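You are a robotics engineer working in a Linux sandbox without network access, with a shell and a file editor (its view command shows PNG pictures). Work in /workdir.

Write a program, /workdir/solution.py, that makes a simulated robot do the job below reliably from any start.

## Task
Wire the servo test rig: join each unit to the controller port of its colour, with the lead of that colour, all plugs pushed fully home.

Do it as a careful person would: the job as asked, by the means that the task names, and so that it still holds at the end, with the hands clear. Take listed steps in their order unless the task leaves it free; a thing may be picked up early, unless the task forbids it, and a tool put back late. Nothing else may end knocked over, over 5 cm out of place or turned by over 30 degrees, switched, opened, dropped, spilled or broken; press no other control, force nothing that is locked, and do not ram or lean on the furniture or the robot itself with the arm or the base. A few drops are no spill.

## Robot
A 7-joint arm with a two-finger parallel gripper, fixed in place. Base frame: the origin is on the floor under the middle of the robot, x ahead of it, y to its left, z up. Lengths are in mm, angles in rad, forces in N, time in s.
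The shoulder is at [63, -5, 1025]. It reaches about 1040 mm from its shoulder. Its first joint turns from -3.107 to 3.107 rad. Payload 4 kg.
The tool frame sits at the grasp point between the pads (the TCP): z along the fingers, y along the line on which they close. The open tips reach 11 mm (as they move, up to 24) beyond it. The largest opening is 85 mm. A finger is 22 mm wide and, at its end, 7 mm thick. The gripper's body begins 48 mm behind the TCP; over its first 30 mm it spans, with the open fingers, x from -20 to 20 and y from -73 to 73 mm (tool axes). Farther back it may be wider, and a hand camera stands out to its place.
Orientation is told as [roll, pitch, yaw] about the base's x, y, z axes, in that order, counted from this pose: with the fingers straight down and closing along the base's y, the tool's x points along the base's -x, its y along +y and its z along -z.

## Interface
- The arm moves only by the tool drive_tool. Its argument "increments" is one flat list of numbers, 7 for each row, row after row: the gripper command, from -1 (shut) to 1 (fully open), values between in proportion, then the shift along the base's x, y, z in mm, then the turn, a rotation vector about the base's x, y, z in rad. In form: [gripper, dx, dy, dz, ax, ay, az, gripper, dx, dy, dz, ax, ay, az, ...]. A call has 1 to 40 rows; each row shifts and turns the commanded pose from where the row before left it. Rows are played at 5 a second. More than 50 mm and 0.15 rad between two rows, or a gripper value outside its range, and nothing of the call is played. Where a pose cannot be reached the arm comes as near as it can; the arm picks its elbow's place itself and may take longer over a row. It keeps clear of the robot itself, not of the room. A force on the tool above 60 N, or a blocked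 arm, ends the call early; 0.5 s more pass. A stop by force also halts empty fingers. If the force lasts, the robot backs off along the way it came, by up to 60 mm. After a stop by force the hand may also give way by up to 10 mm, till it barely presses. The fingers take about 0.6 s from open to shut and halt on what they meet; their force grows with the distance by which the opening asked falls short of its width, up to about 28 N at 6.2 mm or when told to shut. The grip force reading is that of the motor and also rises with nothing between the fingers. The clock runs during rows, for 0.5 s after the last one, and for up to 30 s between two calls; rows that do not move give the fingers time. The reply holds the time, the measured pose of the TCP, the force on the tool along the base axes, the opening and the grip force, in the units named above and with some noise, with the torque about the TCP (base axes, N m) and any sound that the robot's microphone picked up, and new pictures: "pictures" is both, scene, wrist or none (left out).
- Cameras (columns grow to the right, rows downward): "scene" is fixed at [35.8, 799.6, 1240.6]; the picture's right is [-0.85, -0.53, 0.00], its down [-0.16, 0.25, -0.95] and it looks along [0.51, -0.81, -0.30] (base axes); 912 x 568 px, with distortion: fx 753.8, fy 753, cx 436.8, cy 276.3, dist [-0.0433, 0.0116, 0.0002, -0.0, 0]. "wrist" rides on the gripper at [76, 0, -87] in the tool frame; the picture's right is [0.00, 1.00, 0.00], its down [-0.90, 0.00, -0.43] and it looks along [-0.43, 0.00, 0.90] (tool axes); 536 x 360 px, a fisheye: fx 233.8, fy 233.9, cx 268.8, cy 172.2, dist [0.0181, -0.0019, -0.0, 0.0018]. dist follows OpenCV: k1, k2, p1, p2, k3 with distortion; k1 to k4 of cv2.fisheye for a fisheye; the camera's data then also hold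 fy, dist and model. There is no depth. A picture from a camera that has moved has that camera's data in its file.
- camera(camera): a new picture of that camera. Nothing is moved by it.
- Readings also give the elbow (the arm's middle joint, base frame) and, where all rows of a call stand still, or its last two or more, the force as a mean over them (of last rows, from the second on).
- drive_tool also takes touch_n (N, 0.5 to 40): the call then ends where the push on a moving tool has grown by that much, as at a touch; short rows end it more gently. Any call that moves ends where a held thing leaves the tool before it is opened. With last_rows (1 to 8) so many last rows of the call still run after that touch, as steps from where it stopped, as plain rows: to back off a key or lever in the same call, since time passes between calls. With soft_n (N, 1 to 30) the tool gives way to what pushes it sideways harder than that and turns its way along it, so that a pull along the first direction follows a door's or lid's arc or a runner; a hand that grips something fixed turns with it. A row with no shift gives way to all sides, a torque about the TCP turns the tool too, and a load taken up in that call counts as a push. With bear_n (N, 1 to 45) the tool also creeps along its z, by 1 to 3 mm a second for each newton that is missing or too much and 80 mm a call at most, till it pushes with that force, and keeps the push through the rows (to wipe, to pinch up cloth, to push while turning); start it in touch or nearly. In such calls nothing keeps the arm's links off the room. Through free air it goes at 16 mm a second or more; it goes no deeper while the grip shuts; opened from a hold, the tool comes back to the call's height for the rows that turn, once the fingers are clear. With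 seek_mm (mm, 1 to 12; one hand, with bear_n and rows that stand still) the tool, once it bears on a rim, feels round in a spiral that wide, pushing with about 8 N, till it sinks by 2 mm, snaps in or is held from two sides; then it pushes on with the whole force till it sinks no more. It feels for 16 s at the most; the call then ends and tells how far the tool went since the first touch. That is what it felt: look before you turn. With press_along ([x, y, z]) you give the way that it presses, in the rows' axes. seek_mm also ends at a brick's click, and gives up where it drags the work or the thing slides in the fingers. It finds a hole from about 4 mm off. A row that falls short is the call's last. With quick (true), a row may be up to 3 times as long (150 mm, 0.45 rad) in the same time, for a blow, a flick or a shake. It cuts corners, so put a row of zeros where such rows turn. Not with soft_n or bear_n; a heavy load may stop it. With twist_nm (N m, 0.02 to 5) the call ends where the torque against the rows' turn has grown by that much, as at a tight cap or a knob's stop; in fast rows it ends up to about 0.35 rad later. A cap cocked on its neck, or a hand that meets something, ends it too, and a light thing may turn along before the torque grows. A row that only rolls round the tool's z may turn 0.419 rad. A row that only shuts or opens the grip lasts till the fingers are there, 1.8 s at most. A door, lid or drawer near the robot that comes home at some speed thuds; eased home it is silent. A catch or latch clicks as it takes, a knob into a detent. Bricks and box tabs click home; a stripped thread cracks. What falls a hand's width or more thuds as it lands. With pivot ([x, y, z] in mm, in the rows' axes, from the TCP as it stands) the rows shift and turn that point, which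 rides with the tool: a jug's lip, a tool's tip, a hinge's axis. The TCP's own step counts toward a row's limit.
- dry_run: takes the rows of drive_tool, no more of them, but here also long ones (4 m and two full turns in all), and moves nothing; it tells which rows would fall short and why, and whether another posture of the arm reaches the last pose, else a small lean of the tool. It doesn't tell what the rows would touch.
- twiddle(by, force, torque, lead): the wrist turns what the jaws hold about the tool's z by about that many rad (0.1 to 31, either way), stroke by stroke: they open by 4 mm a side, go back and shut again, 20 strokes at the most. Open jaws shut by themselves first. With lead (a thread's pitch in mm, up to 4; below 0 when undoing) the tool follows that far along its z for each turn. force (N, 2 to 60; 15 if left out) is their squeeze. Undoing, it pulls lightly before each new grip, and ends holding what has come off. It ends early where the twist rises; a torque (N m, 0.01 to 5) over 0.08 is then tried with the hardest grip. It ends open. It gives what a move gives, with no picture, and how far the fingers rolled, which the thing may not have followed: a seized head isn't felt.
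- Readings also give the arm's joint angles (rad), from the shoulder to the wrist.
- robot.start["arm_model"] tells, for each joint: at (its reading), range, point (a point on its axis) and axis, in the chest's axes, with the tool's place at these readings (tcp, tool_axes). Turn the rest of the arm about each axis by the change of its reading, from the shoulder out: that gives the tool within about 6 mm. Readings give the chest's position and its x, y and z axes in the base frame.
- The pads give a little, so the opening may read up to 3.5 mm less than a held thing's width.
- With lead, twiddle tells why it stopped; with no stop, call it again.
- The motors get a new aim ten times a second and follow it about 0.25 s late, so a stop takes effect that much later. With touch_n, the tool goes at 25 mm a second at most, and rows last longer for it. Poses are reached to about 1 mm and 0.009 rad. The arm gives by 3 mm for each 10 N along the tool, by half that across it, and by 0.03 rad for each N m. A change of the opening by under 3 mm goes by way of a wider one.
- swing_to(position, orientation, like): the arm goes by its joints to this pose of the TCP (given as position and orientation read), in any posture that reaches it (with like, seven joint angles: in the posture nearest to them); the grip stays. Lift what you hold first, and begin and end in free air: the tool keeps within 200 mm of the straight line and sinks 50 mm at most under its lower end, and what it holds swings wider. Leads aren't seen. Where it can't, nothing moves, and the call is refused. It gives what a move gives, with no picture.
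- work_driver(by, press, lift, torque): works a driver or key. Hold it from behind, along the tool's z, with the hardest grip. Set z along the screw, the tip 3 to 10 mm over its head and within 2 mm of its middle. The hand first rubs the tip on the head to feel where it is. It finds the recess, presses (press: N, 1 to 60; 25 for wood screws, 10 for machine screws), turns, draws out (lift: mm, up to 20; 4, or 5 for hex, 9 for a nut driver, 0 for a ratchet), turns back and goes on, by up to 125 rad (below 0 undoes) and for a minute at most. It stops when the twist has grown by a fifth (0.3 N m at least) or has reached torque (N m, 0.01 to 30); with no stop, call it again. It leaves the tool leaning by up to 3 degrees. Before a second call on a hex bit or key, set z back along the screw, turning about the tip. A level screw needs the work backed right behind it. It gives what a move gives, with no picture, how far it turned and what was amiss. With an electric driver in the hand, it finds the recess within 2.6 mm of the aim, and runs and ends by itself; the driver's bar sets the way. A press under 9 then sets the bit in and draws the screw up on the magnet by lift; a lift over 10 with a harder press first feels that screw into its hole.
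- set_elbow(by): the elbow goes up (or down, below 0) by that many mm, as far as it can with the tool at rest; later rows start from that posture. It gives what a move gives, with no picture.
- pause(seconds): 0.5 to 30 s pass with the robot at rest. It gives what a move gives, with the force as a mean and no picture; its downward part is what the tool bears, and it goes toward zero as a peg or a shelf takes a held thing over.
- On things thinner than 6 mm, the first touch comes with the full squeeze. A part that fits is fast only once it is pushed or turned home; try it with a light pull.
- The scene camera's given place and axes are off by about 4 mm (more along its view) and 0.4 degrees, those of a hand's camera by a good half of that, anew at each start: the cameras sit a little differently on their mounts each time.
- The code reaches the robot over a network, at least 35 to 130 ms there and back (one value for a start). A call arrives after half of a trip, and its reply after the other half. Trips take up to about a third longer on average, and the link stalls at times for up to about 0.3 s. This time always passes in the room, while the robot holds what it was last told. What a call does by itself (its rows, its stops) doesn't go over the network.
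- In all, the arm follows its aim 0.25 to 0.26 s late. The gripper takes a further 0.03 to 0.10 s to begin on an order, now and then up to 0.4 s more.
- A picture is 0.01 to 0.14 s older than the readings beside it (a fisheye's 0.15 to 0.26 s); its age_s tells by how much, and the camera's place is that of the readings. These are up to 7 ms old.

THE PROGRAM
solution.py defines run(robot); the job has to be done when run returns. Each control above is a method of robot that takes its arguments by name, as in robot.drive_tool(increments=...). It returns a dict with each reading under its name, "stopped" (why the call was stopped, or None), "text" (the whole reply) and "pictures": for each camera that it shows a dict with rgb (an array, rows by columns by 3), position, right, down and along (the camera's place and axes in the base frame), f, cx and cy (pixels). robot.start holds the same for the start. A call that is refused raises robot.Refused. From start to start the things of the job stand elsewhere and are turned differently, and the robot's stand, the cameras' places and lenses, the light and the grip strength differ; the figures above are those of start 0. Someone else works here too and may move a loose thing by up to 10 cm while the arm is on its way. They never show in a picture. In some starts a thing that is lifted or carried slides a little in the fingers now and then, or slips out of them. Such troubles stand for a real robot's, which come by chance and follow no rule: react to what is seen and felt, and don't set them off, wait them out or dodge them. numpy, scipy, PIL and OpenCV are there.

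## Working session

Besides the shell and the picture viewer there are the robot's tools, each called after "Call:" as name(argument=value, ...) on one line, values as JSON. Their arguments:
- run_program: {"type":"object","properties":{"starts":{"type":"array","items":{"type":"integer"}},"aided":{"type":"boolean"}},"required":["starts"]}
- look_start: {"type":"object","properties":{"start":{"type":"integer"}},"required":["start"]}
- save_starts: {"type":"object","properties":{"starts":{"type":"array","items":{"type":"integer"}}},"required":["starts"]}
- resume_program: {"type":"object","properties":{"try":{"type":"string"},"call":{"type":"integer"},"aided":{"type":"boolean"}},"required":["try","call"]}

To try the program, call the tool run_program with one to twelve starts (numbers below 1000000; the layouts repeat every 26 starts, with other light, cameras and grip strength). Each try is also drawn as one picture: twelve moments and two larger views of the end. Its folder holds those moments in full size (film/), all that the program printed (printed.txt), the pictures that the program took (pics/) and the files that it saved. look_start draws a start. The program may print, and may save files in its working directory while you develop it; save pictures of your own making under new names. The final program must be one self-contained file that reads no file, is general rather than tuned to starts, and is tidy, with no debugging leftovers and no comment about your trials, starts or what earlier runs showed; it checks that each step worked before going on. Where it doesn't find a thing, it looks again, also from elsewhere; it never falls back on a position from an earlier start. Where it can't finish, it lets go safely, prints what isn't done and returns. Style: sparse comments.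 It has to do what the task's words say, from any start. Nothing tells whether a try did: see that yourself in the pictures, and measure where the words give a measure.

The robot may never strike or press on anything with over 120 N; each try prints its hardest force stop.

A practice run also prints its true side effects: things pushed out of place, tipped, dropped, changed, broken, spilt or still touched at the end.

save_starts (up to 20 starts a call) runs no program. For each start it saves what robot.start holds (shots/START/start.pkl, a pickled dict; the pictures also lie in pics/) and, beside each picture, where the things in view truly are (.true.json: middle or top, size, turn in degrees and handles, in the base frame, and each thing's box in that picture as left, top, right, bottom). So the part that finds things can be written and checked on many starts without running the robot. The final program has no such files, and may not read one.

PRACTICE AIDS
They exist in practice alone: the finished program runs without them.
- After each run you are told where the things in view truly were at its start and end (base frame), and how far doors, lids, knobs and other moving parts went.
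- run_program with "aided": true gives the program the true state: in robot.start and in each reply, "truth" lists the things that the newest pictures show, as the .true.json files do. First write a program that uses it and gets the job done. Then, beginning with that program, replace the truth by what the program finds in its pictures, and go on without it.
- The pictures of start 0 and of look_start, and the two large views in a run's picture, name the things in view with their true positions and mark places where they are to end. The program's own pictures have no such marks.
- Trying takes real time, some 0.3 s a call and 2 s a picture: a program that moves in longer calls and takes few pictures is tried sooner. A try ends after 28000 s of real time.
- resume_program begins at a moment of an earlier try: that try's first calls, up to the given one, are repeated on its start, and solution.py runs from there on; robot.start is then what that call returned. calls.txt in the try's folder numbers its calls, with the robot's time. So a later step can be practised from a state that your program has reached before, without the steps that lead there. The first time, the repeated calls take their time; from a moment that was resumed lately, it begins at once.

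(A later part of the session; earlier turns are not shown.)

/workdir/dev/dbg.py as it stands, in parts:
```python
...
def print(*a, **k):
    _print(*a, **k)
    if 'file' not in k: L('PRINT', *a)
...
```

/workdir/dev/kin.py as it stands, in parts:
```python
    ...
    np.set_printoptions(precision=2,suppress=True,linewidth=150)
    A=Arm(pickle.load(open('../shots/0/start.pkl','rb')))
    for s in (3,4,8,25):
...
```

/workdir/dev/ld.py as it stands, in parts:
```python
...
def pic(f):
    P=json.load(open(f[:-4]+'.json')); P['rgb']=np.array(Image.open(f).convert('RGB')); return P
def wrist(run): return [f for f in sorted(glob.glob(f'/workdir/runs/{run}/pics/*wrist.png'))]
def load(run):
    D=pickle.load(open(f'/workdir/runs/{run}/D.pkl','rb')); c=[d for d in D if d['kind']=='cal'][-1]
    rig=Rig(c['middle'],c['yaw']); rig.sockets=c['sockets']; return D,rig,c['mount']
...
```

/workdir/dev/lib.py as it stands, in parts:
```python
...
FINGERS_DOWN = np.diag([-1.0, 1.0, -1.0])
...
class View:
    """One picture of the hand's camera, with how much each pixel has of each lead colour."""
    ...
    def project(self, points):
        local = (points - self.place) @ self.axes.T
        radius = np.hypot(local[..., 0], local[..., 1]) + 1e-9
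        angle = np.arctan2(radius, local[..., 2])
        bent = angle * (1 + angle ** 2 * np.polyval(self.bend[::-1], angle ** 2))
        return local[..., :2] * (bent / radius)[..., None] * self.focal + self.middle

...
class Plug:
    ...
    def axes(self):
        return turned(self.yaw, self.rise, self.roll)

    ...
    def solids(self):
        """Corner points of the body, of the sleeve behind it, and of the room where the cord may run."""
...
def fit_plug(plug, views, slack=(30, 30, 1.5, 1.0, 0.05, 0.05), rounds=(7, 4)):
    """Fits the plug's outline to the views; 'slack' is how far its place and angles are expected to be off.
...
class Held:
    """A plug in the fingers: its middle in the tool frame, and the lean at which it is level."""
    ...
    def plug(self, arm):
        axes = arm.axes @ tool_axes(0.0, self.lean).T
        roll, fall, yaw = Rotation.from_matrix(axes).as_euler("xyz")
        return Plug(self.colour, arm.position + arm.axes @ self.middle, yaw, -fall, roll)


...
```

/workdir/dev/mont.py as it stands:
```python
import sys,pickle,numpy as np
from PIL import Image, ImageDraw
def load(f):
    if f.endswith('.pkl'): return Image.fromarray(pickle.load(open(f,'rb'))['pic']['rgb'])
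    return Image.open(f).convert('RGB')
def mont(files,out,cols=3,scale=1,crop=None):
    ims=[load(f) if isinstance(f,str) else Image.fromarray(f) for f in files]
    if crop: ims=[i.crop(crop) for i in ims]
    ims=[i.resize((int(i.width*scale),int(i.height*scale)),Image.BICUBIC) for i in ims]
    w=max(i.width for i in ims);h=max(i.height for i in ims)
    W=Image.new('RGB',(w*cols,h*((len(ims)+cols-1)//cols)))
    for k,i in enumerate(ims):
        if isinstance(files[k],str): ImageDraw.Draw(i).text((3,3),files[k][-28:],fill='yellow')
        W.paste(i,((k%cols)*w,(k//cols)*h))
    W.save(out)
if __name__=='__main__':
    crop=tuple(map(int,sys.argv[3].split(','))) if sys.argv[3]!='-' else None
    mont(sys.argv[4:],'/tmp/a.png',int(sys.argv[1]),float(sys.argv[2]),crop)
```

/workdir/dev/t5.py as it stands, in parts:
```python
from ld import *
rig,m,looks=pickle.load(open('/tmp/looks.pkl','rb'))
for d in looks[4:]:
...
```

Call:
run_program(starts=[400034,400035,400058,400084,400110,400136,400162,400050,400076,400051,400059,400042])

```text
start 400034: the program ran to its end; ended at 459 s after 231 calls; force stops 0; side effects: none; picture: runs/026_start400034/film.png
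truly, at the start (base frame, mm): green lead middle [590.0, 256.0, 853.0]; green plug middle [622.0, 402.0, 856.0], turned -18.0 degrees; green plug middle [563.0, 109.0, 856.0], turned -11.0 degrees; yellow lead middle [499.0, 286.0, 853.0]; yellow plug middle [513.0, 435.0, 856.0], turned -5.0 degrees; yellow plug middle [486.0, 138.0, 856.0], turned -5.0 degrees; blue lead middle [484.0, -125.0, 853.0]; blue plug middle [494.0, 21.0, 856.0], turned -4.0 degrees; blue plug middle [475.0, -272.0, 856.0], turned -4.0 degrees; red lead middle [568.0, -186.0, 853.0]; red plug middle [517.0, -48.0, 856.0], turned 21.0 degrees; red plug middle [620.0, -323.0, 856.0], turned 21.0 degrees
truly, at the end (base frame, mm): green lead middle [535.0, 189.0, 868.0]; green plug middle [602.0, 280.0, 880.0], turned -90.0 degrees; green plug middle [602.0, 103.0, 880.0], turned 90.0 degrees; yellow lead middle [525.0, 119.0, 869.0]; yellow plug middle [602.0, 188.0, 880.0], turned -90.0 degrees; yellow plug middle [602.0, 61.0, 880.0], turned 90.0 degrees; blue lead middle [524.0, -39.0, 870.0]; blue plug middle [599.0, 19.0, 880.0], turned -90.0 degrees; blue plug middle [599.0, -108.0, 880.0], turned 90.0 degrees; red lead middle [534.0, -109.0, 870.0]; red plug middle [600.0, -23.0, 880.0], turned -90.0 degrees; red plug middle [600.0, -200.0, 880.0], turned 90.0 degrees; wire cutters middle [803.0, 252.0, 855.0], turned -21.0 degrees; wire cutters handle middle [802.0, 284.0, 856.0], turned to -0.0 degrees (shut 0.0, open 22.0); camera tripod middle [955.0, 262.0, 1115.0], turned -39.0 degrees
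truly, parts that move: wire cutters handle turns from 0 (shut) to 22 (open) degrees: -0 at the start, -0 to -0 on the way, -0 at the end
All four leads are plugged in.

start 400035: the program ran to its end; ended at 472 s after 229 calls; force stops 0; side effects: none; picture: runs/026_start400035/film.png
truly, at the start (base frame, mm): green lead middle [598.0, 164.0, 853.0]; green plug middle [616.0, 312.0, 856.0], turned -7.0 degrees; green plug middle [579.0, 16.0, 856.0], turned -7.0 degrees; yellow lead middle [540.0, 64.0, 853.0]; yellow plug middle [543.0, 213.0, 856.0], turned -1.0 degrees; yellow plug middle [538.0, -85.0, 856.0], turned -1.0 degrees; blue lead middle [578.0, -322.0, 853.0]; blue plug middle [541.0, -180.0, 856.0], turned 15.0 degrees; blue plug middle [615.0, -464.0, 856.0], turned 15.0 degrees; red lead middle [646.0, -295.0, 853.0]; red plug middle [636.0, -149.0, 856.0], turned 4.0 degrees; red plug middle [658.0, -441.0, 856.0], turned 4.0 degrees
truly, at the end (base frame, mm): green lead middle [584.0, 89.0, 869.0]; green plug middle [652.0, 180.0, 880.0], turned -90.0 degrees; green plug middle [652.0, 3.0, 880.0], turned 90.0 degrees; yellow lead middle [575.0, 19.0, 870.0]; yellow plug middle [652.0, 88.0, 880.0], turned -90.0 degrees; yellow plug middle [652.0, -39.0, 880.0], turned 90.0 degrees; blue lead middle [575.0, -140.0, 867.0]; blue plug middle [649.0, -81.0, 880.0], turned -90.0 degrees; blue plug middle [649.0, -208.0, 879.0], turned 90.0 degrees; red lead middle [586.0, -209.0, 865.0]; red plug middle [650.0, -123.0, 880.0], turned -90.0 degrees; red plug middle [650.0, -300.0, 880.0], turned 90.0 degrees; wire cutters middle [853.0, 152.0, 855.0], turned -21.0 degrees; wire cutters handle middle [852.0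, 184.0, 856.0], turned to -0.0 degrees (shut 0.0, open 22.0); camera tripod middle [1005.0, 161.0, 1115.0], turned -39.0 degrees
truly, parts that move: wire cutters handle turns from 0 (shut) to 22 (open) degrees: -0 at the start, -0 to -0 on the way, -0 at the end
All four leads are plugged in.

start 400058: the program ran to its end; ended at 499 s after 256 calls; force stops 0; side effects: none; picture: runs/026_start400058/film.png
truly, at the start (base frame, mm): green lead middle [571.0, 175.0, 853.0]; green plug middle [567.0, 324.0, 856.0], turned 0.0 degrees; green plug middle [572.0, 26.0, 856.0], turned -1.0 degrees; yellow lead middle [568.0, 165.0, 854.0]; yellow plug middle [624.0, 303.0, 856.0], turned -22.0 degrees; yellow plug middle [513.0, 27.0, 856.0], turned -22.0 degrees; blue lead middle [495.0, -274.0, 853.0]; blue plug middle [501.0, -127.0, 856.0], turned -3.0 degrees; blue plug middle [488.0, -420.0, 856.0], turned -3.0 degrees; red lead middle [522.0, -197.0, 853.0]; red plug middle [511.0, -50.0, 856.0], turned 8.0 degrees; red plug middle [529.0, -344.0, 856.0], turned 4.0 degrees
truly, at the end (base frame, mm): green lead middle [534.0, 89.0, 869.0]; green plug middle [602.0, 180.0, 880.0], turned -90.0 degrees; green plug middle [602.0, 3.0, 880.0], turned 90.0 degrees; yellow lead middle [525.0, 21.0, 868.0]; yellow plug middle [602.0, 88.0, 880.0], turned -90.0 degrees; yellow plug middle [602.0, -39.0, 880.0], turned 90.0 degrees; blue lead middle [524.0, -140.0, 870.0]; blue plug middle [599.0, -81.0, 880.0], turned -90.0 degrees; blue plug middle [599.0, -208.0, 880.0], turned 90.0 degrees; red lead middle [534.0, -208.0, 870.0]; red plug middle [600.0, -123.0, 880.0], turned -90.0 degrees; red plug middle [600.0, -300.0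, 880.0], turned 90.0 degrees
truly, parts that move: wire cutters handle turns from 0 (shut) to 22 (open) degrees: -0 at the start, -0 to -0 on the way, -0 at the end
moving the yellow plug into the open
All four leads are plugged in.

start 400084: the program ran to its end; ended at 613 s after 290 calls; force stops 0; side effects: none; picture: runs/026_start400084/film.png
truly, at the start (base frame, mm): green lead middle [571.0, 175.0, 853.0]; green plug middle [567.0, 324.0, 856.0], turned 0.0 degrees; green plug middle [572.0, 26.0, 856.0], turned -1.0 degrees; yellow lead middle [568.0, 165.0, 854.0]; yellow plug middle [624.0, 303.0, 856.0], turned -22.0 degrees; yellow plug middle [513.0, 27.0, 856.0], turned -22.0 degrees; blue lead middle [495.0, -274.0, 853.0]; blue plug middle [501.0, -127.0, 856.0], turned -3.0 degrees; blue plug middle [488.0, -420.0, 856.0], turned -3.0 degrees; red lead middle [522.0, -197.0, 853.0]; red plug middle [511.0, -50.0, 856.0], turned 8.0 degrees; red plug middle [529.0, -344.0, 856.0], turned 4.0 degrees
truly, at the end (base frame, mm): green lead middle [534.0, 88.0, 869.0]; green plug middle [602.0, 180.0, 880.0], turned -90.0 degrees; green plug middle [602.0, 3.0, 880.0], turned 90.0 degrees; yellow lead middle [525.0, 19.0, 866.0]; yellow plug middle [602.0, 88.0, 880.0], turned -90.0 degrees; yellow plug middle [602.0, -39.0, 880.0], turned 90.0 degrees; blue lead middle [524.0, -140.0, 871.0]; blue plug middle [599.0, -81.0, 880.0], turned -90.0 degrees; blue plug middle [599.0, -208.0, 880.0], turned 90.0 degrees; red lead middle [534.0, -208.0, 871.0]; red plug middle [600.0, -123.0, 880.0], turned -90.0 degrees; red plug middle [600.0, -300.0, 880.0], turned 90.0 degrees
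truly, parts that move: wire cutters handle turns from 0 (shut) to 22 (open) degrees: -0 at the start, -0 to -0 on the way, -0 at the end
moving the yellow plug into the open
moving the yellow plug into the open
moving the yellow plug into the open
moving the yellow plug into the open
All four leads are plugged in.

start 400110: the program ran to its end; ended at 551 s after 271 calls; force stops 0; side effects: none; picture: runs/026_start400110/film.png
truly, at the start (base frame, mm): green lead middle [571.0, 175.0, 853.0]; green plug middle [567.0, 324.0, 856.0], turned 0.0 degrees; green plug middle [572.0, 26.0, 856.0], turned -1.0 degrees; yellow lead middle [568.0, 165.0, 854.0]; yellow plug middle [624.0, 303.0, 856.0], turned -22.0 degrees; yellow plug middle [513.0, 27.0, 856.0], turned -22.0 degrees; blue lead middle [495.0, -273.0, 853.0]; blue plug middle [501.0, -127.0, 856.0], turned -3.0 degrees; blue plug middle [488.0, -420.0, 856.0], turned -3.0 degrees; red lead middle [522.0, -197.0, 853.0]; red plug middle [511.0, -50.0, 856.0], turned 8.0 degrees; red plug middle [529.0, -344.0, 856.0], turned 4.0 degrees
truly, at the end (base frame, mm): green lead middle [534.0, 89.0, 869.0]; green plug middle [602.0, 180.0, 880.0], turned -90.0 degrees; green plug middle [602.0, 3.0, 880.0], turned 90.0 degrees; yellow lead middle [525.0, 19.0, 868.0]; yellow plug middle [602.0, 88.0, 880.0], turned -90.0 degrees; yellow plug middle [602.0, -39.0, 880.0], turned 90.0 degrees; blue lead middle [524.0, -140.0, 870.0]; blue plug middle [599.0, -81.0, 880.0], turned -90.0 degrees; blue plug middle [600.0, -208.0, 880.0], turned 90.0 degrees; red lead middle [534.0, -208.0, 871.0]; red plug middle [600.0, -123.0, 880.0], turned -90.0 degrees; red plug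 middle [600.0, -300.0, 880.0], turned 90.0 degrees
truly, parts that move: wire cutters handle turns from 0 (shut) to 22 (open) degrees: -0 at the start, -0 to -0 on the way, -0 at the end
moving the yellow plug into the open
moving the yellow plug into the open
moving the yellow plug into the open
All four leads are plugged in.

start 400136: the program ran to its end; ended at 567 s after 268 calls; force stops 0; side effects: none; picture: runs/026_start400136/film.png
truly, at the start (base frame, mm): green lead middle [571.0, 175.0, 853.0]; green plug middle [567.0, 324.0, 856.0], turned 0.0 degrees; green plug middle [572.0, 26.0, 856.0], turned -1.0 degrees; yellow lead middle [568.0, 165.0, 854.0]; yellow plug middle [624.0, 303.0, 856.0], turned -22.0 degrees; yellow plug middle [513.0, 27.0, 856.0], turned -22.0 degrees; blue lead middle [495.0, -274.0, 853.0]; blue plug middle [501.0, -127.0, 856.0], turned -3.0 degrees; blue plug middle [488.0, -420.0, 856.0], turned -3.0 degrees; red lead middle [522.0, -197.0, 853.0]; red plug middle [511.0, -50.0, 856.0], turned 8.0 degrees; red plug middle [529.0, -344.0, 856.0], turned 4.0 degrees
truly, at the end (base frame, mm): green lead middle [535.0, 89.0, 868.0]; green plug middle [602.0, 180.0, 880.0], turned -90.0 degrees; green plug middle [602.0, 3.0, 880.0], turned 90.0 degrees; yellow lead middle [525.0, 19.0, 866.0]; yellow plug middle [602.0, 88.0, 880.0], turned -90.0 degrees; yellow plug middle [602.0, -39.0, 880.0], turned 90.0 degrees; blue lead middle [524.0, -140.0, 871.0]; blue plug middle [599.0, -81.0, 880.0], turned -90.0 degrees; blue plug middle [599.0, -208.0, 880.0], turned 90.0 degrees; red lead middle [534.0, -208.0, 871.0]; red plug middle [600.0, -123.0, 880.0], turned -90.0 degrees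; red plug middle [600.0, -300.0, 880.0], turned 90.0 degrees; wire cutters middle [803.0, 152.0, 855.0], turned -21.0 degrees; wire cutters handle middle [802.0, 184.0, 856.0], turned to -0.0 degrees (shut 0.0, open 22.0); camera tripod middle [955.0, 161.0, 1115.0], turned -39.0 degrees
truly, parts that move: wire cutters handle turns from 0 (shut) to 22 (open) degrees: -0 at the start, -0 to -0 on the way, -0 at the end
moving the yellow plug into the open
moving the yellow plug into the open
moving the yellow plug into the open
All four leads are plugged in.

start 400162: the program ran to its end; ended at 577 s after 277 calls; force stops 0; side effects: none; picture: runs/026_start400162/film.png
truly, at the start (base frame, mm): green lead middle [571.0, 175.0, 853.0]; green plug middle [567.0, 324.0, 856.0], turned 0.0 degrees; green plug middle [572.0, 26.0, 856.0], turned -1.0 degrees; yellow lead middle [568.0, 165.0, 854.0]; yellow plug middle [624.0, 303.0, 856.0], turned -22.0 degrees; yellow plug middle [513.0, 27.0, 856.0], turned -22.0 degrees; blue lead middle [495.0, -274.0, 853.0]; blue plug middle [501.0, -127.0, 856.0], turned -3.0 degrees; blue plug middle [488.0, -420.0, 856.0], turned -3.0 degrees; red lead middle [522.0, -197.0, 853.0]; red plug middle [511.0, -50.0, 856.0], turned 8.0 degrees; red plug middle [529.0, -344.0, 856.0], turned 4.0 degrees
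truly, at the end (base frame, mm): green lead middle [535.0, 89.0, 868.0]; green plug middle [602.0, 180.0, 880.0], turned -90.0 degrees; green plug middle [602.0, 3.0, 880.0], turned 90.0 degrees; yellow lead middle [525.0, 19.0, 868.0]; yellow plug middle [602.0, 88.0, 880.0], turned -89.0 degrees; yellow plug middle [602.0, -39.0, 880.0], turned 90.0 degrees; blue lead middle [524.0, -140.0, 869.0]; blue plug middle [599.0, -81.0, 879.0], turned -90.0 degrees; blue plug middle [599.0, -208.0, 880.0], turned 90.0 degrees; red lead middle [534.0, -208.0, 871.0]; red plug middle [600.0, -123.0, 880.0], turned -90.0 degrees; red plug middle [600.0, -300.0, 880.0], turned 90.0 degrees
truly, parts that move: wire cutters handle turns from 0 (shut) to 22 (open) degrees: -0 at the start, -0 to -0 on the way, -0 at the end
moving the yellow plug into the open
moving the yellow plug into the open
moving the yellow plug into the open
All four leads are plugged in.

start 400050: the program ran to its end; ended at 548 s after 271 calls; force stops 0; side effects: none; picture: runs/026_start400050/film.png
truly, at the start (base frame, mm): green lead middle [510.0, 215.0, 853.0]; green plug middle [489.0, 362.0, 856.0], turned 8.0 degrees; green plug middle [529.0, 67.0, 856.0], turned 8.0 degrees; yellow lead middle [475.0, 279.0, 853.0]; yellow plug middle [472.0, 428.0, 856.0], turned 1.0 degrees; yellow plug middle [478.0, 130.0, 856.0], turned 1.0 degrees; blue lead middle [487.0, -229.0, 853.0]; blue plug middle [447.0, -88.0, 856.0], turned 19.0 degrees; blue plug middle [516.0, -372.0, 856.0], turned 10.0 degrees; red lead middle [478.0, -113.0, 853.0]; red plug middle [464.0, 33.0, 856.0], turned 6.0 degrees; red plug middle [490.0, -259.0, 856.0], turned 5.0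 degrees
truly, at the end (base frame, mm): green lead middle [484.0, 189.0, 869.0]; green plug middle [552.0, 280.0, 880.0], turned -90.0 degrees; green plug middle [552.0, 103.0, 880.0], turned 90.0 degrees; yellow lead middle [475.0, 119.0, 869.0]; yellow plug middle [552.0, 188.0, 880.0], turned -90.0 degrees; yellow plug middle [552.0, 61.0, 880.0], turned 90.0 degrees; blue lead middle [475.0, -39.0, 865.0]; blue plug middle [549.0, 19.0, 879.0], turned -90.0 degrees; blue plug middle [549.0, -108.0, 880.0], turned 90.0 degrees; red lead middle [483.0, -114.0, 876.0]; red plug middle [550.0, -23.0, 880.0], turned 90.0 degrees; red plug middle [550.0, -200.0, 880.0], turned -90.0 degrees; wire cutters middle [753.0, 252.0, 855.0], turned -21.0 degrees; wire cutters handle middle [752.0, 284.0, 856.0], turned to -0.0 degrees (shut 0.0, open 22.0); camera tripod middle [905.0, 261.0, 1115.0], turned -39.0 degrees
truly, parts that move: wire cutters handle turns from 0 (shut) to 22 (open) degrees: -0 at the start, -0 to -0 on the way, -0 at the end
the blue plug has slipped
moving the green plug into the open
All four leads are plugged in.

start 400076: the program ran to its end; ended at 484 s after 230 calls; force stops 0; side effects: none; picture: runs/026_start400076/film.png
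truly, at the start (base frame, mm): green lead middle [510.0, 215.0, 853.0]; green plug middle [489.0, 362.0, 856.0], turned 8.0 degrees; green plug middle [529.0, 67.0, 856.0], turned 8.0 degrees; yellow lead middle [475.0, 279.0, 853.0]; yellow plug middle [472.0, 428.0, 856.0], turned 1.0 degrees; yellow plug middle [478.0, 130.0, 856.0], turned 1.0 degrees; blue lead middle [487.0, -229.0, 853.0]; blue plug middle [447.0, -88.0, 856.0], turned 19.0 degrees; blue plug middle [516.0, -372.0, 856.0], turned 10.0 degrees; red lead middle [478.0, -113.0, 853.0]; red plug middle [464.0, 33.0, 856.0], turned 6.0 degrees; red plug middle [490.0, -259.0, 856.0], turned 5.0 degrees
truly, at the end (base frame, mm): green lead middle [484.0, 189.0, 870.0]; green plug middle [552.0, 280.0, 880.0], turned -90.0 degrees; green plug middle [552.0, 103.0, 880.0], turned 90.0 degrees; yellow lead middle [475.0, 119.0, 869.0]; yellow plug middle [552.0, 188.0, 880.0], turned -90.0 degrees; yellow plug middle [552.0, 61.0, 880.0], turned 90.0 degrees; blue lead middle [476.0, -41.0, 865.0]; blue plug middle [550.0, 19.0, 880.0], turned -90.0 degrees; blue plug middle [549.0, -108.0, 880.0], turned 90.0 degrees; red lead middle [484.0, -109.0, 872.0]; red plug middle [550.0, -23.0, 880.0], turned -90.0 degrees; red plug middle [550.0, -200.0, 880.0], turned 90.0 degrees
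truly, parts that move: wire cutters handle turns from 0 (shut) to 22 (open) degrees: -0 at the start, -0 to -0 on the way, -0 at the end
moving the green plug into the open
All four leads are plugged in.

start 400051: the program ran to its end; ended at 523 s after 254 calls; force stops 0; side effects: none; picture: runs/026_start400051/film.png
truly, at the start (base frame, mm): green lead middle [534.0, 225.0, 853.0]; green plug middle [529.0, 374.0, 856.0], turned 2.0 degrees; green plug middle [539.0, 76.0, 856.0], turned 2.0 degrees; yellow lead middle [453.0, 305.0, 853.0]; yellow plug middle [477.0, 452.0, 856.0], turned -9.0 degrees; yellow plug middle [430.0, 158.0, 856.0], turned -9.0 degrees; blue lead middle [488.0, -174.0, 853.0]; blue plug middle [468.0, -29.0, 856.0], turned 8.0 degrees; blue plug middle [508.0, -319.0, 856.0], turned 8.0 degrees; red lead middle [499.0, 21.0, 853.0]; red plug middle [472.0, 165.0, 856.0], turned 11.0 degrees; red plug middle [528.0, -123.0, 856.0], turned 11.0 degrees
truly, at the end (base frame, mm): green lead middle [484.0, 239.0, 869.0]; green plug middle [552.0, 330.0, 880.0], turned -91.0 degrees; green plug middle [552.0, 153.0, 880.0], turned 90.0 degrees; yellow lead middle [475.0, 169.0, 869.0]; yellow plug middle [552.0, 238.0, 880.0], turned -90.0 degrees; yellow plug middle [552.0, 111.0, 880.0], turned 90.0 degrees; blue lead middle [475.0, 9.0, 868.0]; blue plug middle [550.0, 69.0, 880.0], turned -90.0 degrees; blue plug middle [549.0, -58.0, 880.0], turned 90.0 degrees; red lead middle [484.0, -58.0, 874.0]; red plug middle [550.0, 27.0, 880.0], turned -90.0 degrees; red plug middle [550.0, -150.0, 880.0], turned 89.0 degrees
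truly, parts that move: wire cutters handle turns from 0 (shut) to 22 (open) degrees: -0 at the start, -0 to -0 on the way, -0 at the end
moving the green plug into the open
moving the green plug into the open
All four leads are plugged in.

start 400059: the program ran to its end; ended at 536 s after 247 calls; force stops 0; side effects: none; picture: runs/026_start400059/film.png
truly, at the start (base frame, mm): green lead middle [573.0, 354.0, 853.0]; green plug middle [600.0, 501.0, 856.0], turned -11.0 degrees; green plug middle [545.0, 208.0, 856.0], turned -11.0 degrees; yellow lead middle [502.0, 298.0, 853.0]; yellow plug middle [499.0, 447.0, 856.0], turned 1.0 degrees; yellow plug middle [506.0, 149.0, 856.0], turned 1.0 degrees; blue lead middle [534.0, -66.0, 853.0]; blue plug middle [482.0, 68.0, 856.0], turned 10.0 degrees; blue plug middle [597.0, -197.0, 856.0], turned 23.0 degrees; red lead middle [491.0, -64.0, 855.0]; red plug middle [541.0, 68.0, 856.0], turned -33.0 degrees; red plug middle [501.0, -208.0, 856.0], turned 15.0 degrees
truly, at the end (base frame, mm): green lead middle [534.0, 289.0, 869.0]; green plug middle [602.0, 380.0, 880.0], turned -90.0 degrees; green plug middle [602.0, 203.0, 880.0], turned 90.0 degrees; yellow lead middle [525.0, 219.0, 870.0]; yellow plug middle [602.0, 288.0, 880.0], turned -90.0 degrees; yellow plug middle [602.0, 161.0, 880.0], turned 90.0 degrees; blue lead middle [525.0, 57.0, 867.0]; blue plug middle [599.0, 119.0, 880.0], turned -90.0 degrees; blue plug middle [599.0, -8.0, 880.0], turned 90.0 degrees; red lead middle [534.0, -8.0, 871.0]; red plug middle [600.0, 77.0, 880.0], turned -90.0 degrees; red plug middle [600.0, -100.0, 880.0], turned 90.0 degrees; wire cutters middle [803.0,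 352.0, 855.0], turned -21.0 degrees; wire cutters handle middle [802.0, 384.0, 856.0], turned to -0.0 degrees (shut 0.0, open 22.0); camera tripod middle [955.0, 362.0, 1115.0], turned -39.0 degrees
truly, parts that move: wire cutters handle turns from 0 (shut) to 22 (open) degrees: -0 at the start, -0 to -0 on the way, -0 at the end
moving the red plug into the open
moving the red plug into the open
All four leads are plugged in.

start 400042: the program ran to its end; ended at 475 s after 229 calls; force stops 0; side effects: none; picture: runs/026_start400042/film.png
truly, at the start (base frame, mm): green lead middle [514.0, 229.0, 855.0]; green plug middle [544.0, 375.0, 856.0], turned -9.0 degrees; green plug middle [483.0, 84.0, 856.0], turned -8.0 degrees; yellow lead middle [519.0, 301.0, 853.0]; yellow plug middle [518.0, 450.0, 856.0], turned -1.0 degrees; yellow plug middle [521.0, 152.0, 856.0], turned -1.0 degrees; blue lead middle [462.0, -176.0, 853.0]; blue plug middle [460.0, -29.0, 856.0], turned 1.0 degrees; blue plug middle [463.0, -322.0, 856.0], turned 1.0 degrees; red lead middle [518.0, -138.0, 853.0]; red plug middle [516.0, 9.0, 856.0], turned 1.0 degrees; red plug middle [522.0, -285.0, 856.0], turned 1.0 degrees; wire cutters middle [753.0, 252.0, 855.0], turned -21.0 degrees; wire cutters handle middle [752.0, 284.0, 856.0], turned to -0.0 degrees (shut 0.0, open 22.0)
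truly, at the end (base frame, mm): green lead middle [483.0, 193.0, 876.0]; green plug middle [552.0, 280.0, 880.0], turned 90.0 degrees; green plug middle [552.0, 103.0, 880.0], turned -90.0 degrees; yellow lead middle [474.0, 122.0, 871.0]; yellow plug middle [552.0, 188.0, 880.0], turned -90.0 degrees; yellow plug middle [552.0, 61.0, 880.0], turned 90.0 degrees; blue lead middle [475.0, -40.0, 869.0]; blue plug middle [550.0, 19.0, 880.0], turned -90.0 degrees; blue plug middle [549.0, -108.0, 880.0], turned 90.0 degrees; red lead middle [484.0, -109.0, 870.0]; red plug middle [550.0, -23.0, 880.0], turned -90.0 degrees; red plug middle [550.0, -200.0, 880.0], turned 90.0 degrees
truly, parts that move: wire cutters handle turns from 0 (shut) to 22 (open) degrees: -0 at the start, -0 to -0 on the way, -0 at the end
moving the red plug into the open
All four leads are plugged in.
```

```bash
cd /workdir/dev; python3 rp.py 026_start400050; cp /tmp/a.png /tmp/b.png; python3 - <<'E'
from ld import *
fs=wrist('026_start400050')[1:]
for i,f in enumerate(fs[9:60],9):
    P=json.load(open(f[:-4]+'.json'))
    if P['position'][2]<1016 or abs(P['right'][0])>0.05: print(i,f[-13:],P['position'])
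E
```

```text
14 031_wrist.png [476.9, -175.0, 997.6]
15 036_wrist.png [471.9, -163.1, 965.5]
16 037_wrist.png [438.6, 17.3, 989.2]
22 057_wrist.png [455.5, -58.5, 1001.5]
23 062_wrist.png [459.9, -45.3, 963.4]
24 063_wrist.png [436.4, -22.9, 985.5]
30 089_wrist.png [478.5, 221.0, 997.6]
31 094_wrist.png [476.6, 211.1, 964.1]
32 096_wrist.png [434.1, 61.9, 986.2]
38 119_wrist.png [437.9, 196.7, 998.3]
39 125_wrist.png [443.2, 212.1, 963.7]
40 126_wrist.png [432.2, 187.1, 985.4]
46 154_wrist.png [493.3, 189.3, 964.1]
52 168_wrist.png [500.5, 206.5, 1002.9]
53 174_wrist.png [498.4, 190.6, 963.8]
54 175_wrist.png [433.5, 102.4, 985.5]
```

View /tmp/b.png

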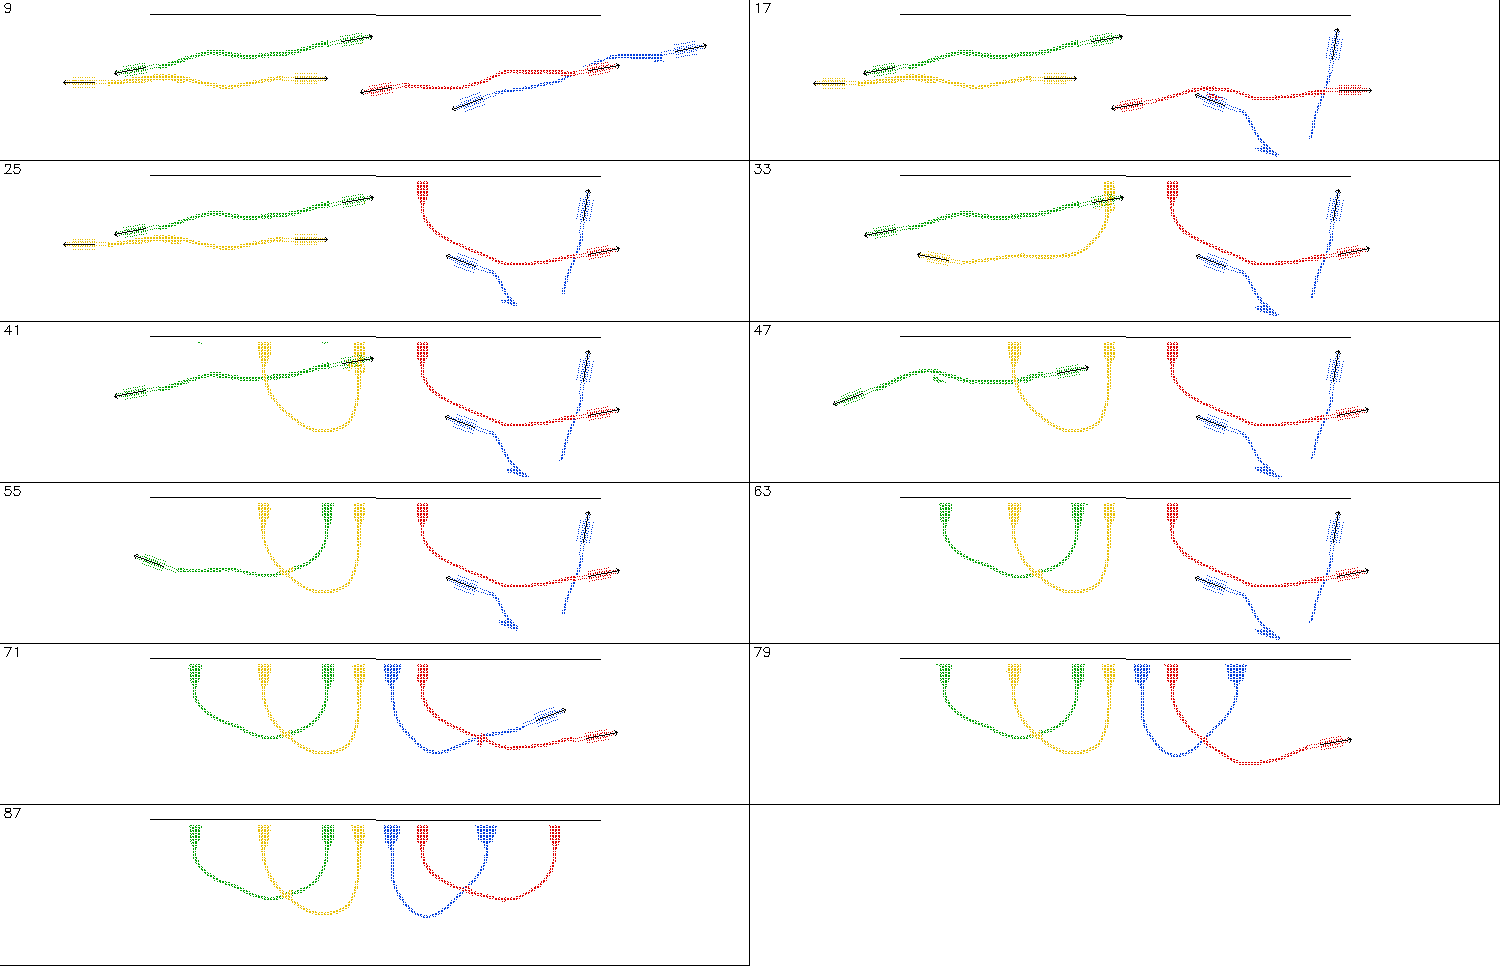

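```bash
cd /workdir/dev; python3 - <<'E'
from ld import *
fs=wrist('026_start400050')[1:]
mont([fs[i] for i in (14,15,16,17)]+[fs[i] for i in (69,70)],'/tmp/a.png',2,1.4)
E
sed -n 18,36p ../runs/026_start400050/calls.txt | tr '\n' ';'
```

```text
18 58.5 s drive_tool;19 60.6 s drive_tool;20 62.7 s drive_tool;21 69.4 s drive_tool;22 70.8 s drive_tool;23 72.9 s drive_tool;24 73.8 s drive_tool;25 76.6 s drive_tool;26 78.2 s drive_tool;27 84.1 s drive_tool;28 89.3 s drive_tool;29 91.1 s drive_tool;30 91.8 s drive_tool;31 93.2 s drive_tool;32 94.3 s drive_tool;33 95.5 s drive_tool;34 96.3 s drive_tool;35 100.0 s drive_tool;36 102.1 s drive_tool;
```

View /tmp/a.png

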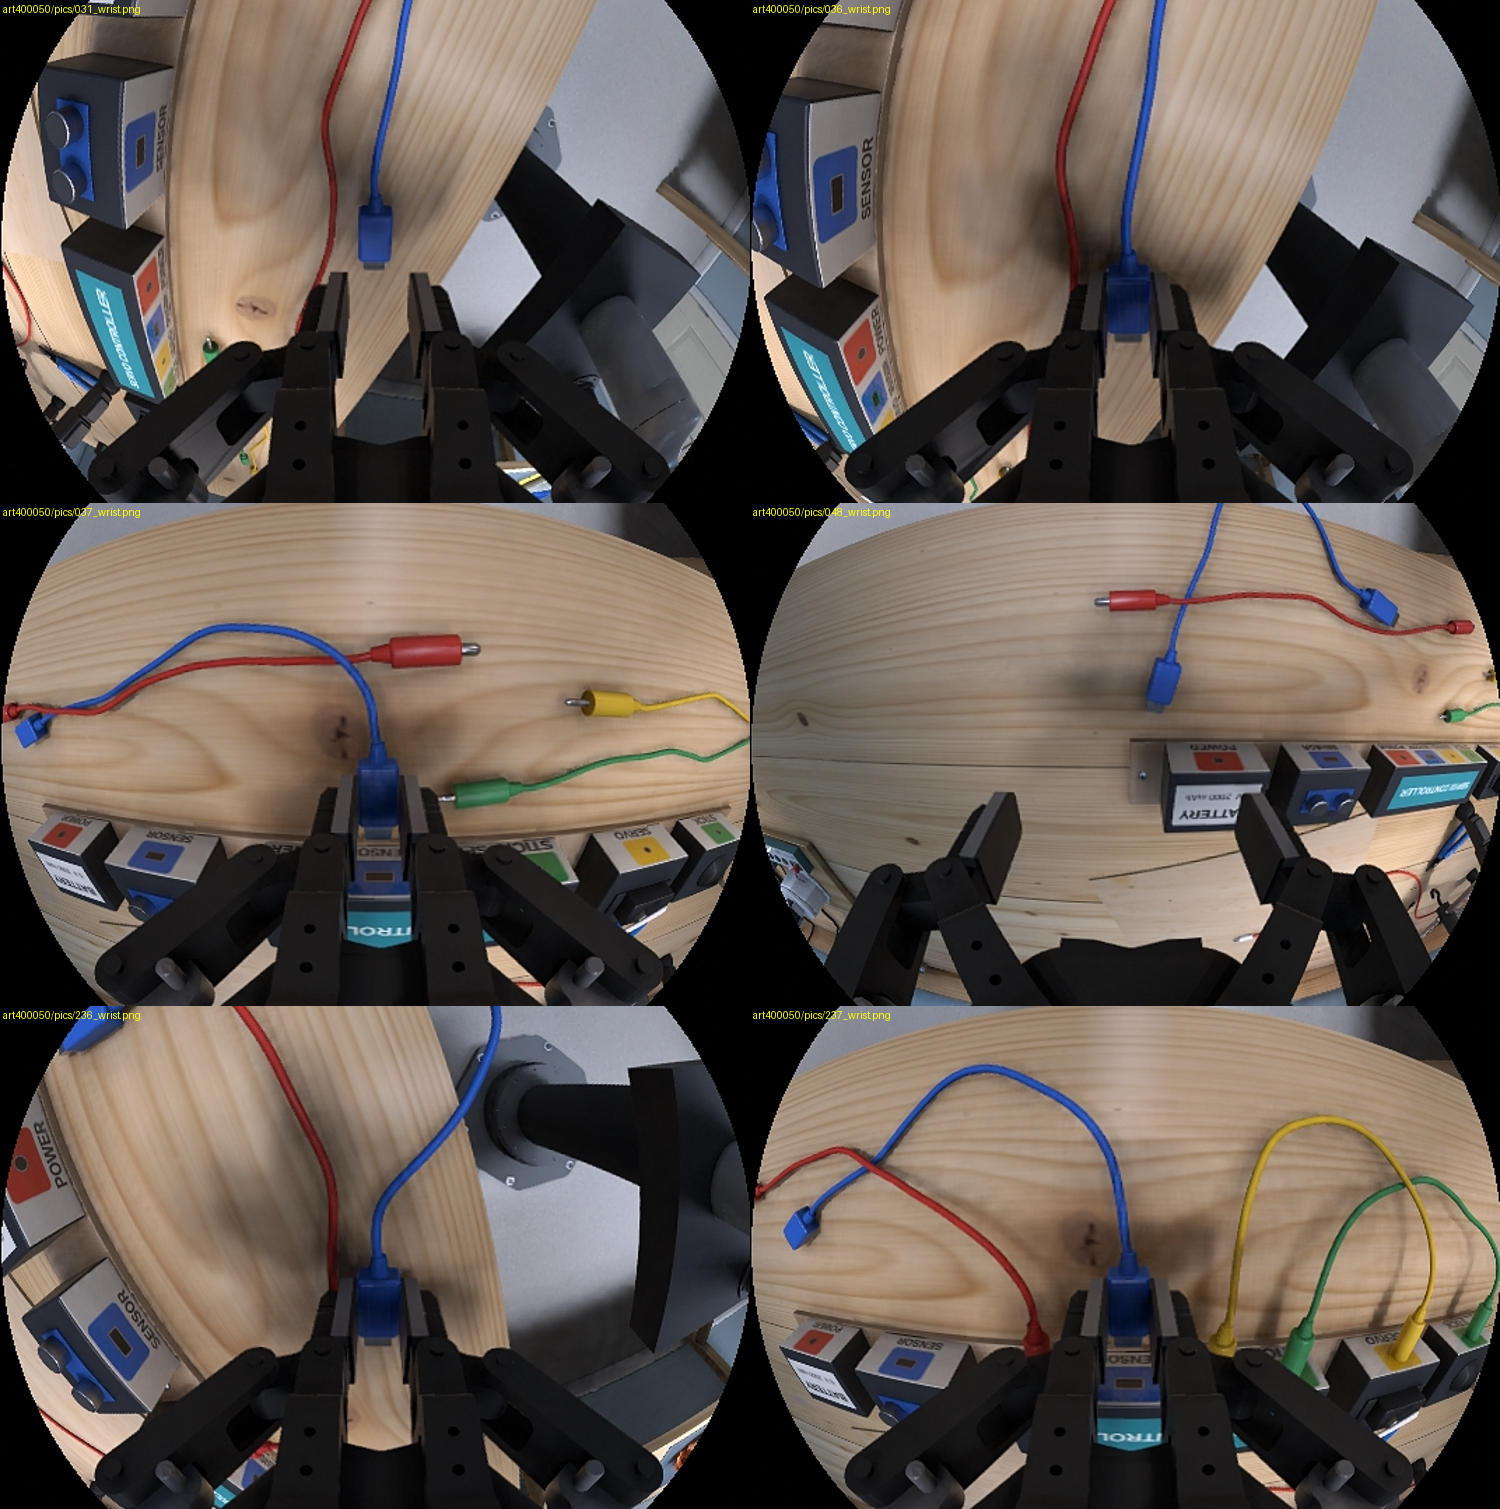

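```bash
cd /workdir/dev; cp ../solution.py /workdir/dev/final_v2.py; cat > ../solution.py <<'E'
import numpy as np
from scipy.spatial.transform import Rotation
def run(robot):
    np.set_printoptions(precision=1, suppress=True)
    r = robot.camera(camera="wrist"); s = robot.start
    R = Rotation.from_euler("xyz", s["orientation"]).as_matrix() @ np.diag([-1., 1, -1])
    t = r["truth"]; t = t["things"] if isinstance(t, dict) else t
    for x in t:
        if x["name"].startswith("blue plug"):
            print(R.T @ (np.array(x["centre"]) - s["position"]), x["centre"], x["yaw"], x["tilt"], s["gripper_width"], s["force"])
E
```

```text
(no output)
```

Call:
resume_program(try="026_start400050", call=26, aided=true)

```text
start 400050: the program ran to its end; ended at 78 s after 1 calls; force stops 0; side effects: blue lead a is still touched; picture: runs/027_start400050/film.png
truly, at the start (base frame, mm): green lead middle [510.0, 215.0, 853.0]; green plug middle [489.0, 362.0, 856.0], turned 8.0 degrees; green plug middle [529.0, 67.0, 856.0], turned 8.0 degrees; yellow lead middle [475.0, 279.0, 853.0]; yellow plug middle [472.0, 428.0, 856.0], turned 1.0 degrees; yellow plug middle [478.0, 130.0, 856.0], turned 1.0 degrees; blue lead middle [487.0, -229.0, 853.0]; blue plug middle [447.0, -88.0, 856.0], turned 19.0 degrees; blue plug middle [516.0, -372.0, 856.0], turned 10.0 degrees; red lead middle [478.0, -113.0, 853.0]; red plug middle [464.0, 33.0, 856.0], turned 6.0 degrees; red plug middle [490.0, -259.0, 856.0], turned 5.0 degrees
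truly, at the end (base frame, mm): green lead middle [510.0, 215.0, 853.0]; green plug middle [529.0, 67.0, 856.0], turned 8.0 degrees; yellow plug middle [478.0, 130.0, 856.0], turned 1.0 degrees; blue lead middle [486.0, -229.0, 853.0]; blue plug middle [446.0, -89.0, 857.0], turned 19.0 degrees; blue plug middle [516.0, -372.0, 856.0], turned 10.0 degrees; red lead middle [478.0, -113.0, 853.0]; red plug middle [490.0, -259.0, 857.0], turned 5.0 degrees; plywood sheet middle [863.0, -94.0, 851.0], turned -74.0 degrees; wire cutters middle [753.0, 252.0, 855.0], turned -21.0 degrees
truly, parts that move: wire cutters handle turns from 0 (shut) to 22 (open) degrees: -0 at the start, -0 to -0 on the way, -0 at the end
[-3.3  0.  21. ] [446.0, -89.0, 857.0] 19.0 90 17.1 [0.0, -0.1, -1.1]
[287.1  26.1  21.7] [516.0, -372.0, 856.0] 10.0 90 17.1 [0.0, -0.1, -1.1]
```

Call:
resume_program(try="026_start400050", call=27, aided=true)

```text
start 400050: the program ran to its end; ended at 84 s after 1 calls; force stops 0; side effects: blue lead a is still touched; picture: runs/028_start400050/film.png
truly, at the start (base frame, mm): green lead middle [510.0, 215.0, 853.0]; green plug middle [489.0, 362.0, 856.0], turned 8.0 degrees; green plug middle [529.0, 67.0, 856.0], turned 8.0 degrees; yellow lead middle [475.0, 279.0, 853.0]; yellow plug middle [472.0, 428.0, 856.0], turned 1.0 degrees; yellow plug middle [478.0, 130.0, 856.0], turned 1.0 degrees; blue lead middle [487.0, -229.0, 853.0]; blue plug middle [447.0, -88.0, 856.0], turned 19.0 degrees; blue plug middle [516.0, -372.0, 856.0], turned 10.0 degrees; red lead middle [478.0, -113.0, 853.0]; red plug middle [464.0, 33.0, 856.0], turned 6.0 degrees; red plug middle [490.0, -259.0, 856.0], turned 5.0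 degrees
truly, at the end (base frame, mm): green lead middle [510.0, 215.0, 853.0]; green plug middle [489.0, 362.0, 856.0], turned 8.0 degrees; green plug middle [529.0, 67.0, 856.0], turned 8.0 degrees; yellow lead middle [475.0, 279.0, 853.0]; yellow plug middle [472.0, 428.0, 856.0], turned 1.0 degrees; yellow plug middle [478.0, 130.0, 856.0], turned 1.0 degrees; blue lead middle [467.0, -79.0, 859.0]; blue plug middle [519.0, 18.0, 880.0], turned -89.0 degrees; blue plug middle [492.0, -219.0, 856.0], turned 16.0 degrees; red lead middle [472.0, -107.0, 856.0]; red plug middle [459.0, 40.0, 857.0], turned 5.0 degrees; red plug middle [478.0, -253.0, 857.0], turned 4.0 degrees; wire cutters middle [753.0, 252.0, 855.0], turned -21.0 degrees; wire cutters handle middle [752.0, 284.0, 856.0], turned to -0.0 degrees (shut 0.0, open 22.0); plywood sheet middle [863.0, -94.0, 851.0], turned -74.0 degrees
truly, parts that move: wire cutters handle turns from 0 (shut) to 22 (open) degrees: -0 at the start, -0 to -0 on the way, -0 at the end
[-3.9  0.3 21.4] [519.0, 18.0, 880.0] -89.0 92 17.1 [0.0, -0.1, -1.3]
[  24.9 -236.5   44.8] [492.0, -219.0, 856.0] 16.0 90 17.1 [0.0, -0.1, -1.3]
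```

```bash
cd /workdir/dev; cp final_v2.py ../solution.py; ls ../runs/028_start400050/pics ../runs/027_start400050/pics; cat > t6.py <<'E'
from ld import *
rig,m,looks=pickle.load(open('/tmp/looks.pkl','rb'))
fs=wrist('026_start400050')[1:]
wood=View(pic(fs[0]),m).wood
print(m)
CAM=np.array([[0,1,0],[-.9,0,-.43],[-.43,0,.9]]); u,_,vt=np.linalg.svd(CAM); CAM=u@vt
st=pickle.load(open('../shots/0/start.pkl','rb')); P0=st['pictures']['wrist']
R0=Rotation.from_euler('xyz',st['orientation']).as_matrix()@FINGERS_DOWN
CAM=np.array([P0['right'],P0['down'],P0['along']])@R0; OFF=R0.T@(np.array(P0['position'])-st['position'])
ims=[]
for f in [fs[15],fs[16],wrist('027_start400050')[-1],wrist('028_start400050')[-1],fs[69],fs[70]]:
    p=pic(f); v=View(p,m,wood=wood); R=v.given_axes.T@CAM; pos=v.given_place-R@OFF
    class A: axes=R; position=pos
    h=Held('blue',np.array([-2.2,0,20.9]),0.15); e=h.plug(A)
    s=fit_plug(e,[v],slack=(30, 3, 0.01, 0.01, 0.001, 0.001), rounds=(10, 6, 4))
    print(f[-32:],pos,np.degrees(e.rise).round(1),None if s is None else (e.axes.T@(s.middle-e.middle),round(s.misfit,3)))
    a=v.rgb.copy(); b=(np.clip(v.maps['blue'],0,1)*255).astype('u1')[...,None].repeat(3,2); b[v.clear==0]//=2
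    K=5; both=[]
    for im in (a,b):
        im=cv2.resize(im[160:260,245:295],None,fx=K,fy=K,interpolation=cv2.INTER_NEAREST)
        if s is not None and im is not a:
            for sol in s.solids()[:2]:
                cv2.polylines(im,[cv2.convexHull(((v.project(sol)+.5-[245,160])*K).astype('i4'))],True,(255,0,0))
        both.append(im)
    ims.append(np.vstack(both))
Image.fromarray(np.hstack(ims)).save('/tmp/a.png')
E
python3 t6.py
```

```text
../runs/027_start400050/pics:
037_wrist.json
037_wrist.png
038_wrist.json
038_wrist.png

../runs/028_start400050/pics:
039_wrist.json
039_wrist.png
041_wrist.json
041_wrist.png
[-1.4 -0.9  0.7  0.  -0.   0. ]
6_start400050/pics/036_wrist.png [447.5 -91.4 877.8] -8.3 (array([0.4, 0.3, 0.1]), np.float64(0.119))
6_start400050/pics/037_wrist.png [514.3  17.4 901.5] -8.3 (array([-3.9,  0.4, -0.6]), np.float64(0.156))
7_start400050/pics/038_wrist.png [447.6 -92.2 877.8] -8.5 (array([0.9, 0.2, 0.1]), np.float64(0.125))
8_start400050/pics/041_wrist.png [514.7  17.4 901.4] -8.2 (array([1.4, 0.5, 0.2]), np.float64(0.166))
6_start400050/pics/236_wrist.png [446.7 -82.3 878.7] -8.8 (array([-0.9,  0.6, -0.1]), np.float64(0.116))
6_start400050/pics/237_wrist.png [512.8  17.9 900.7] -8.7 (array([-0.9,  0.4, -0.1]), np.float64(0.15))
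```

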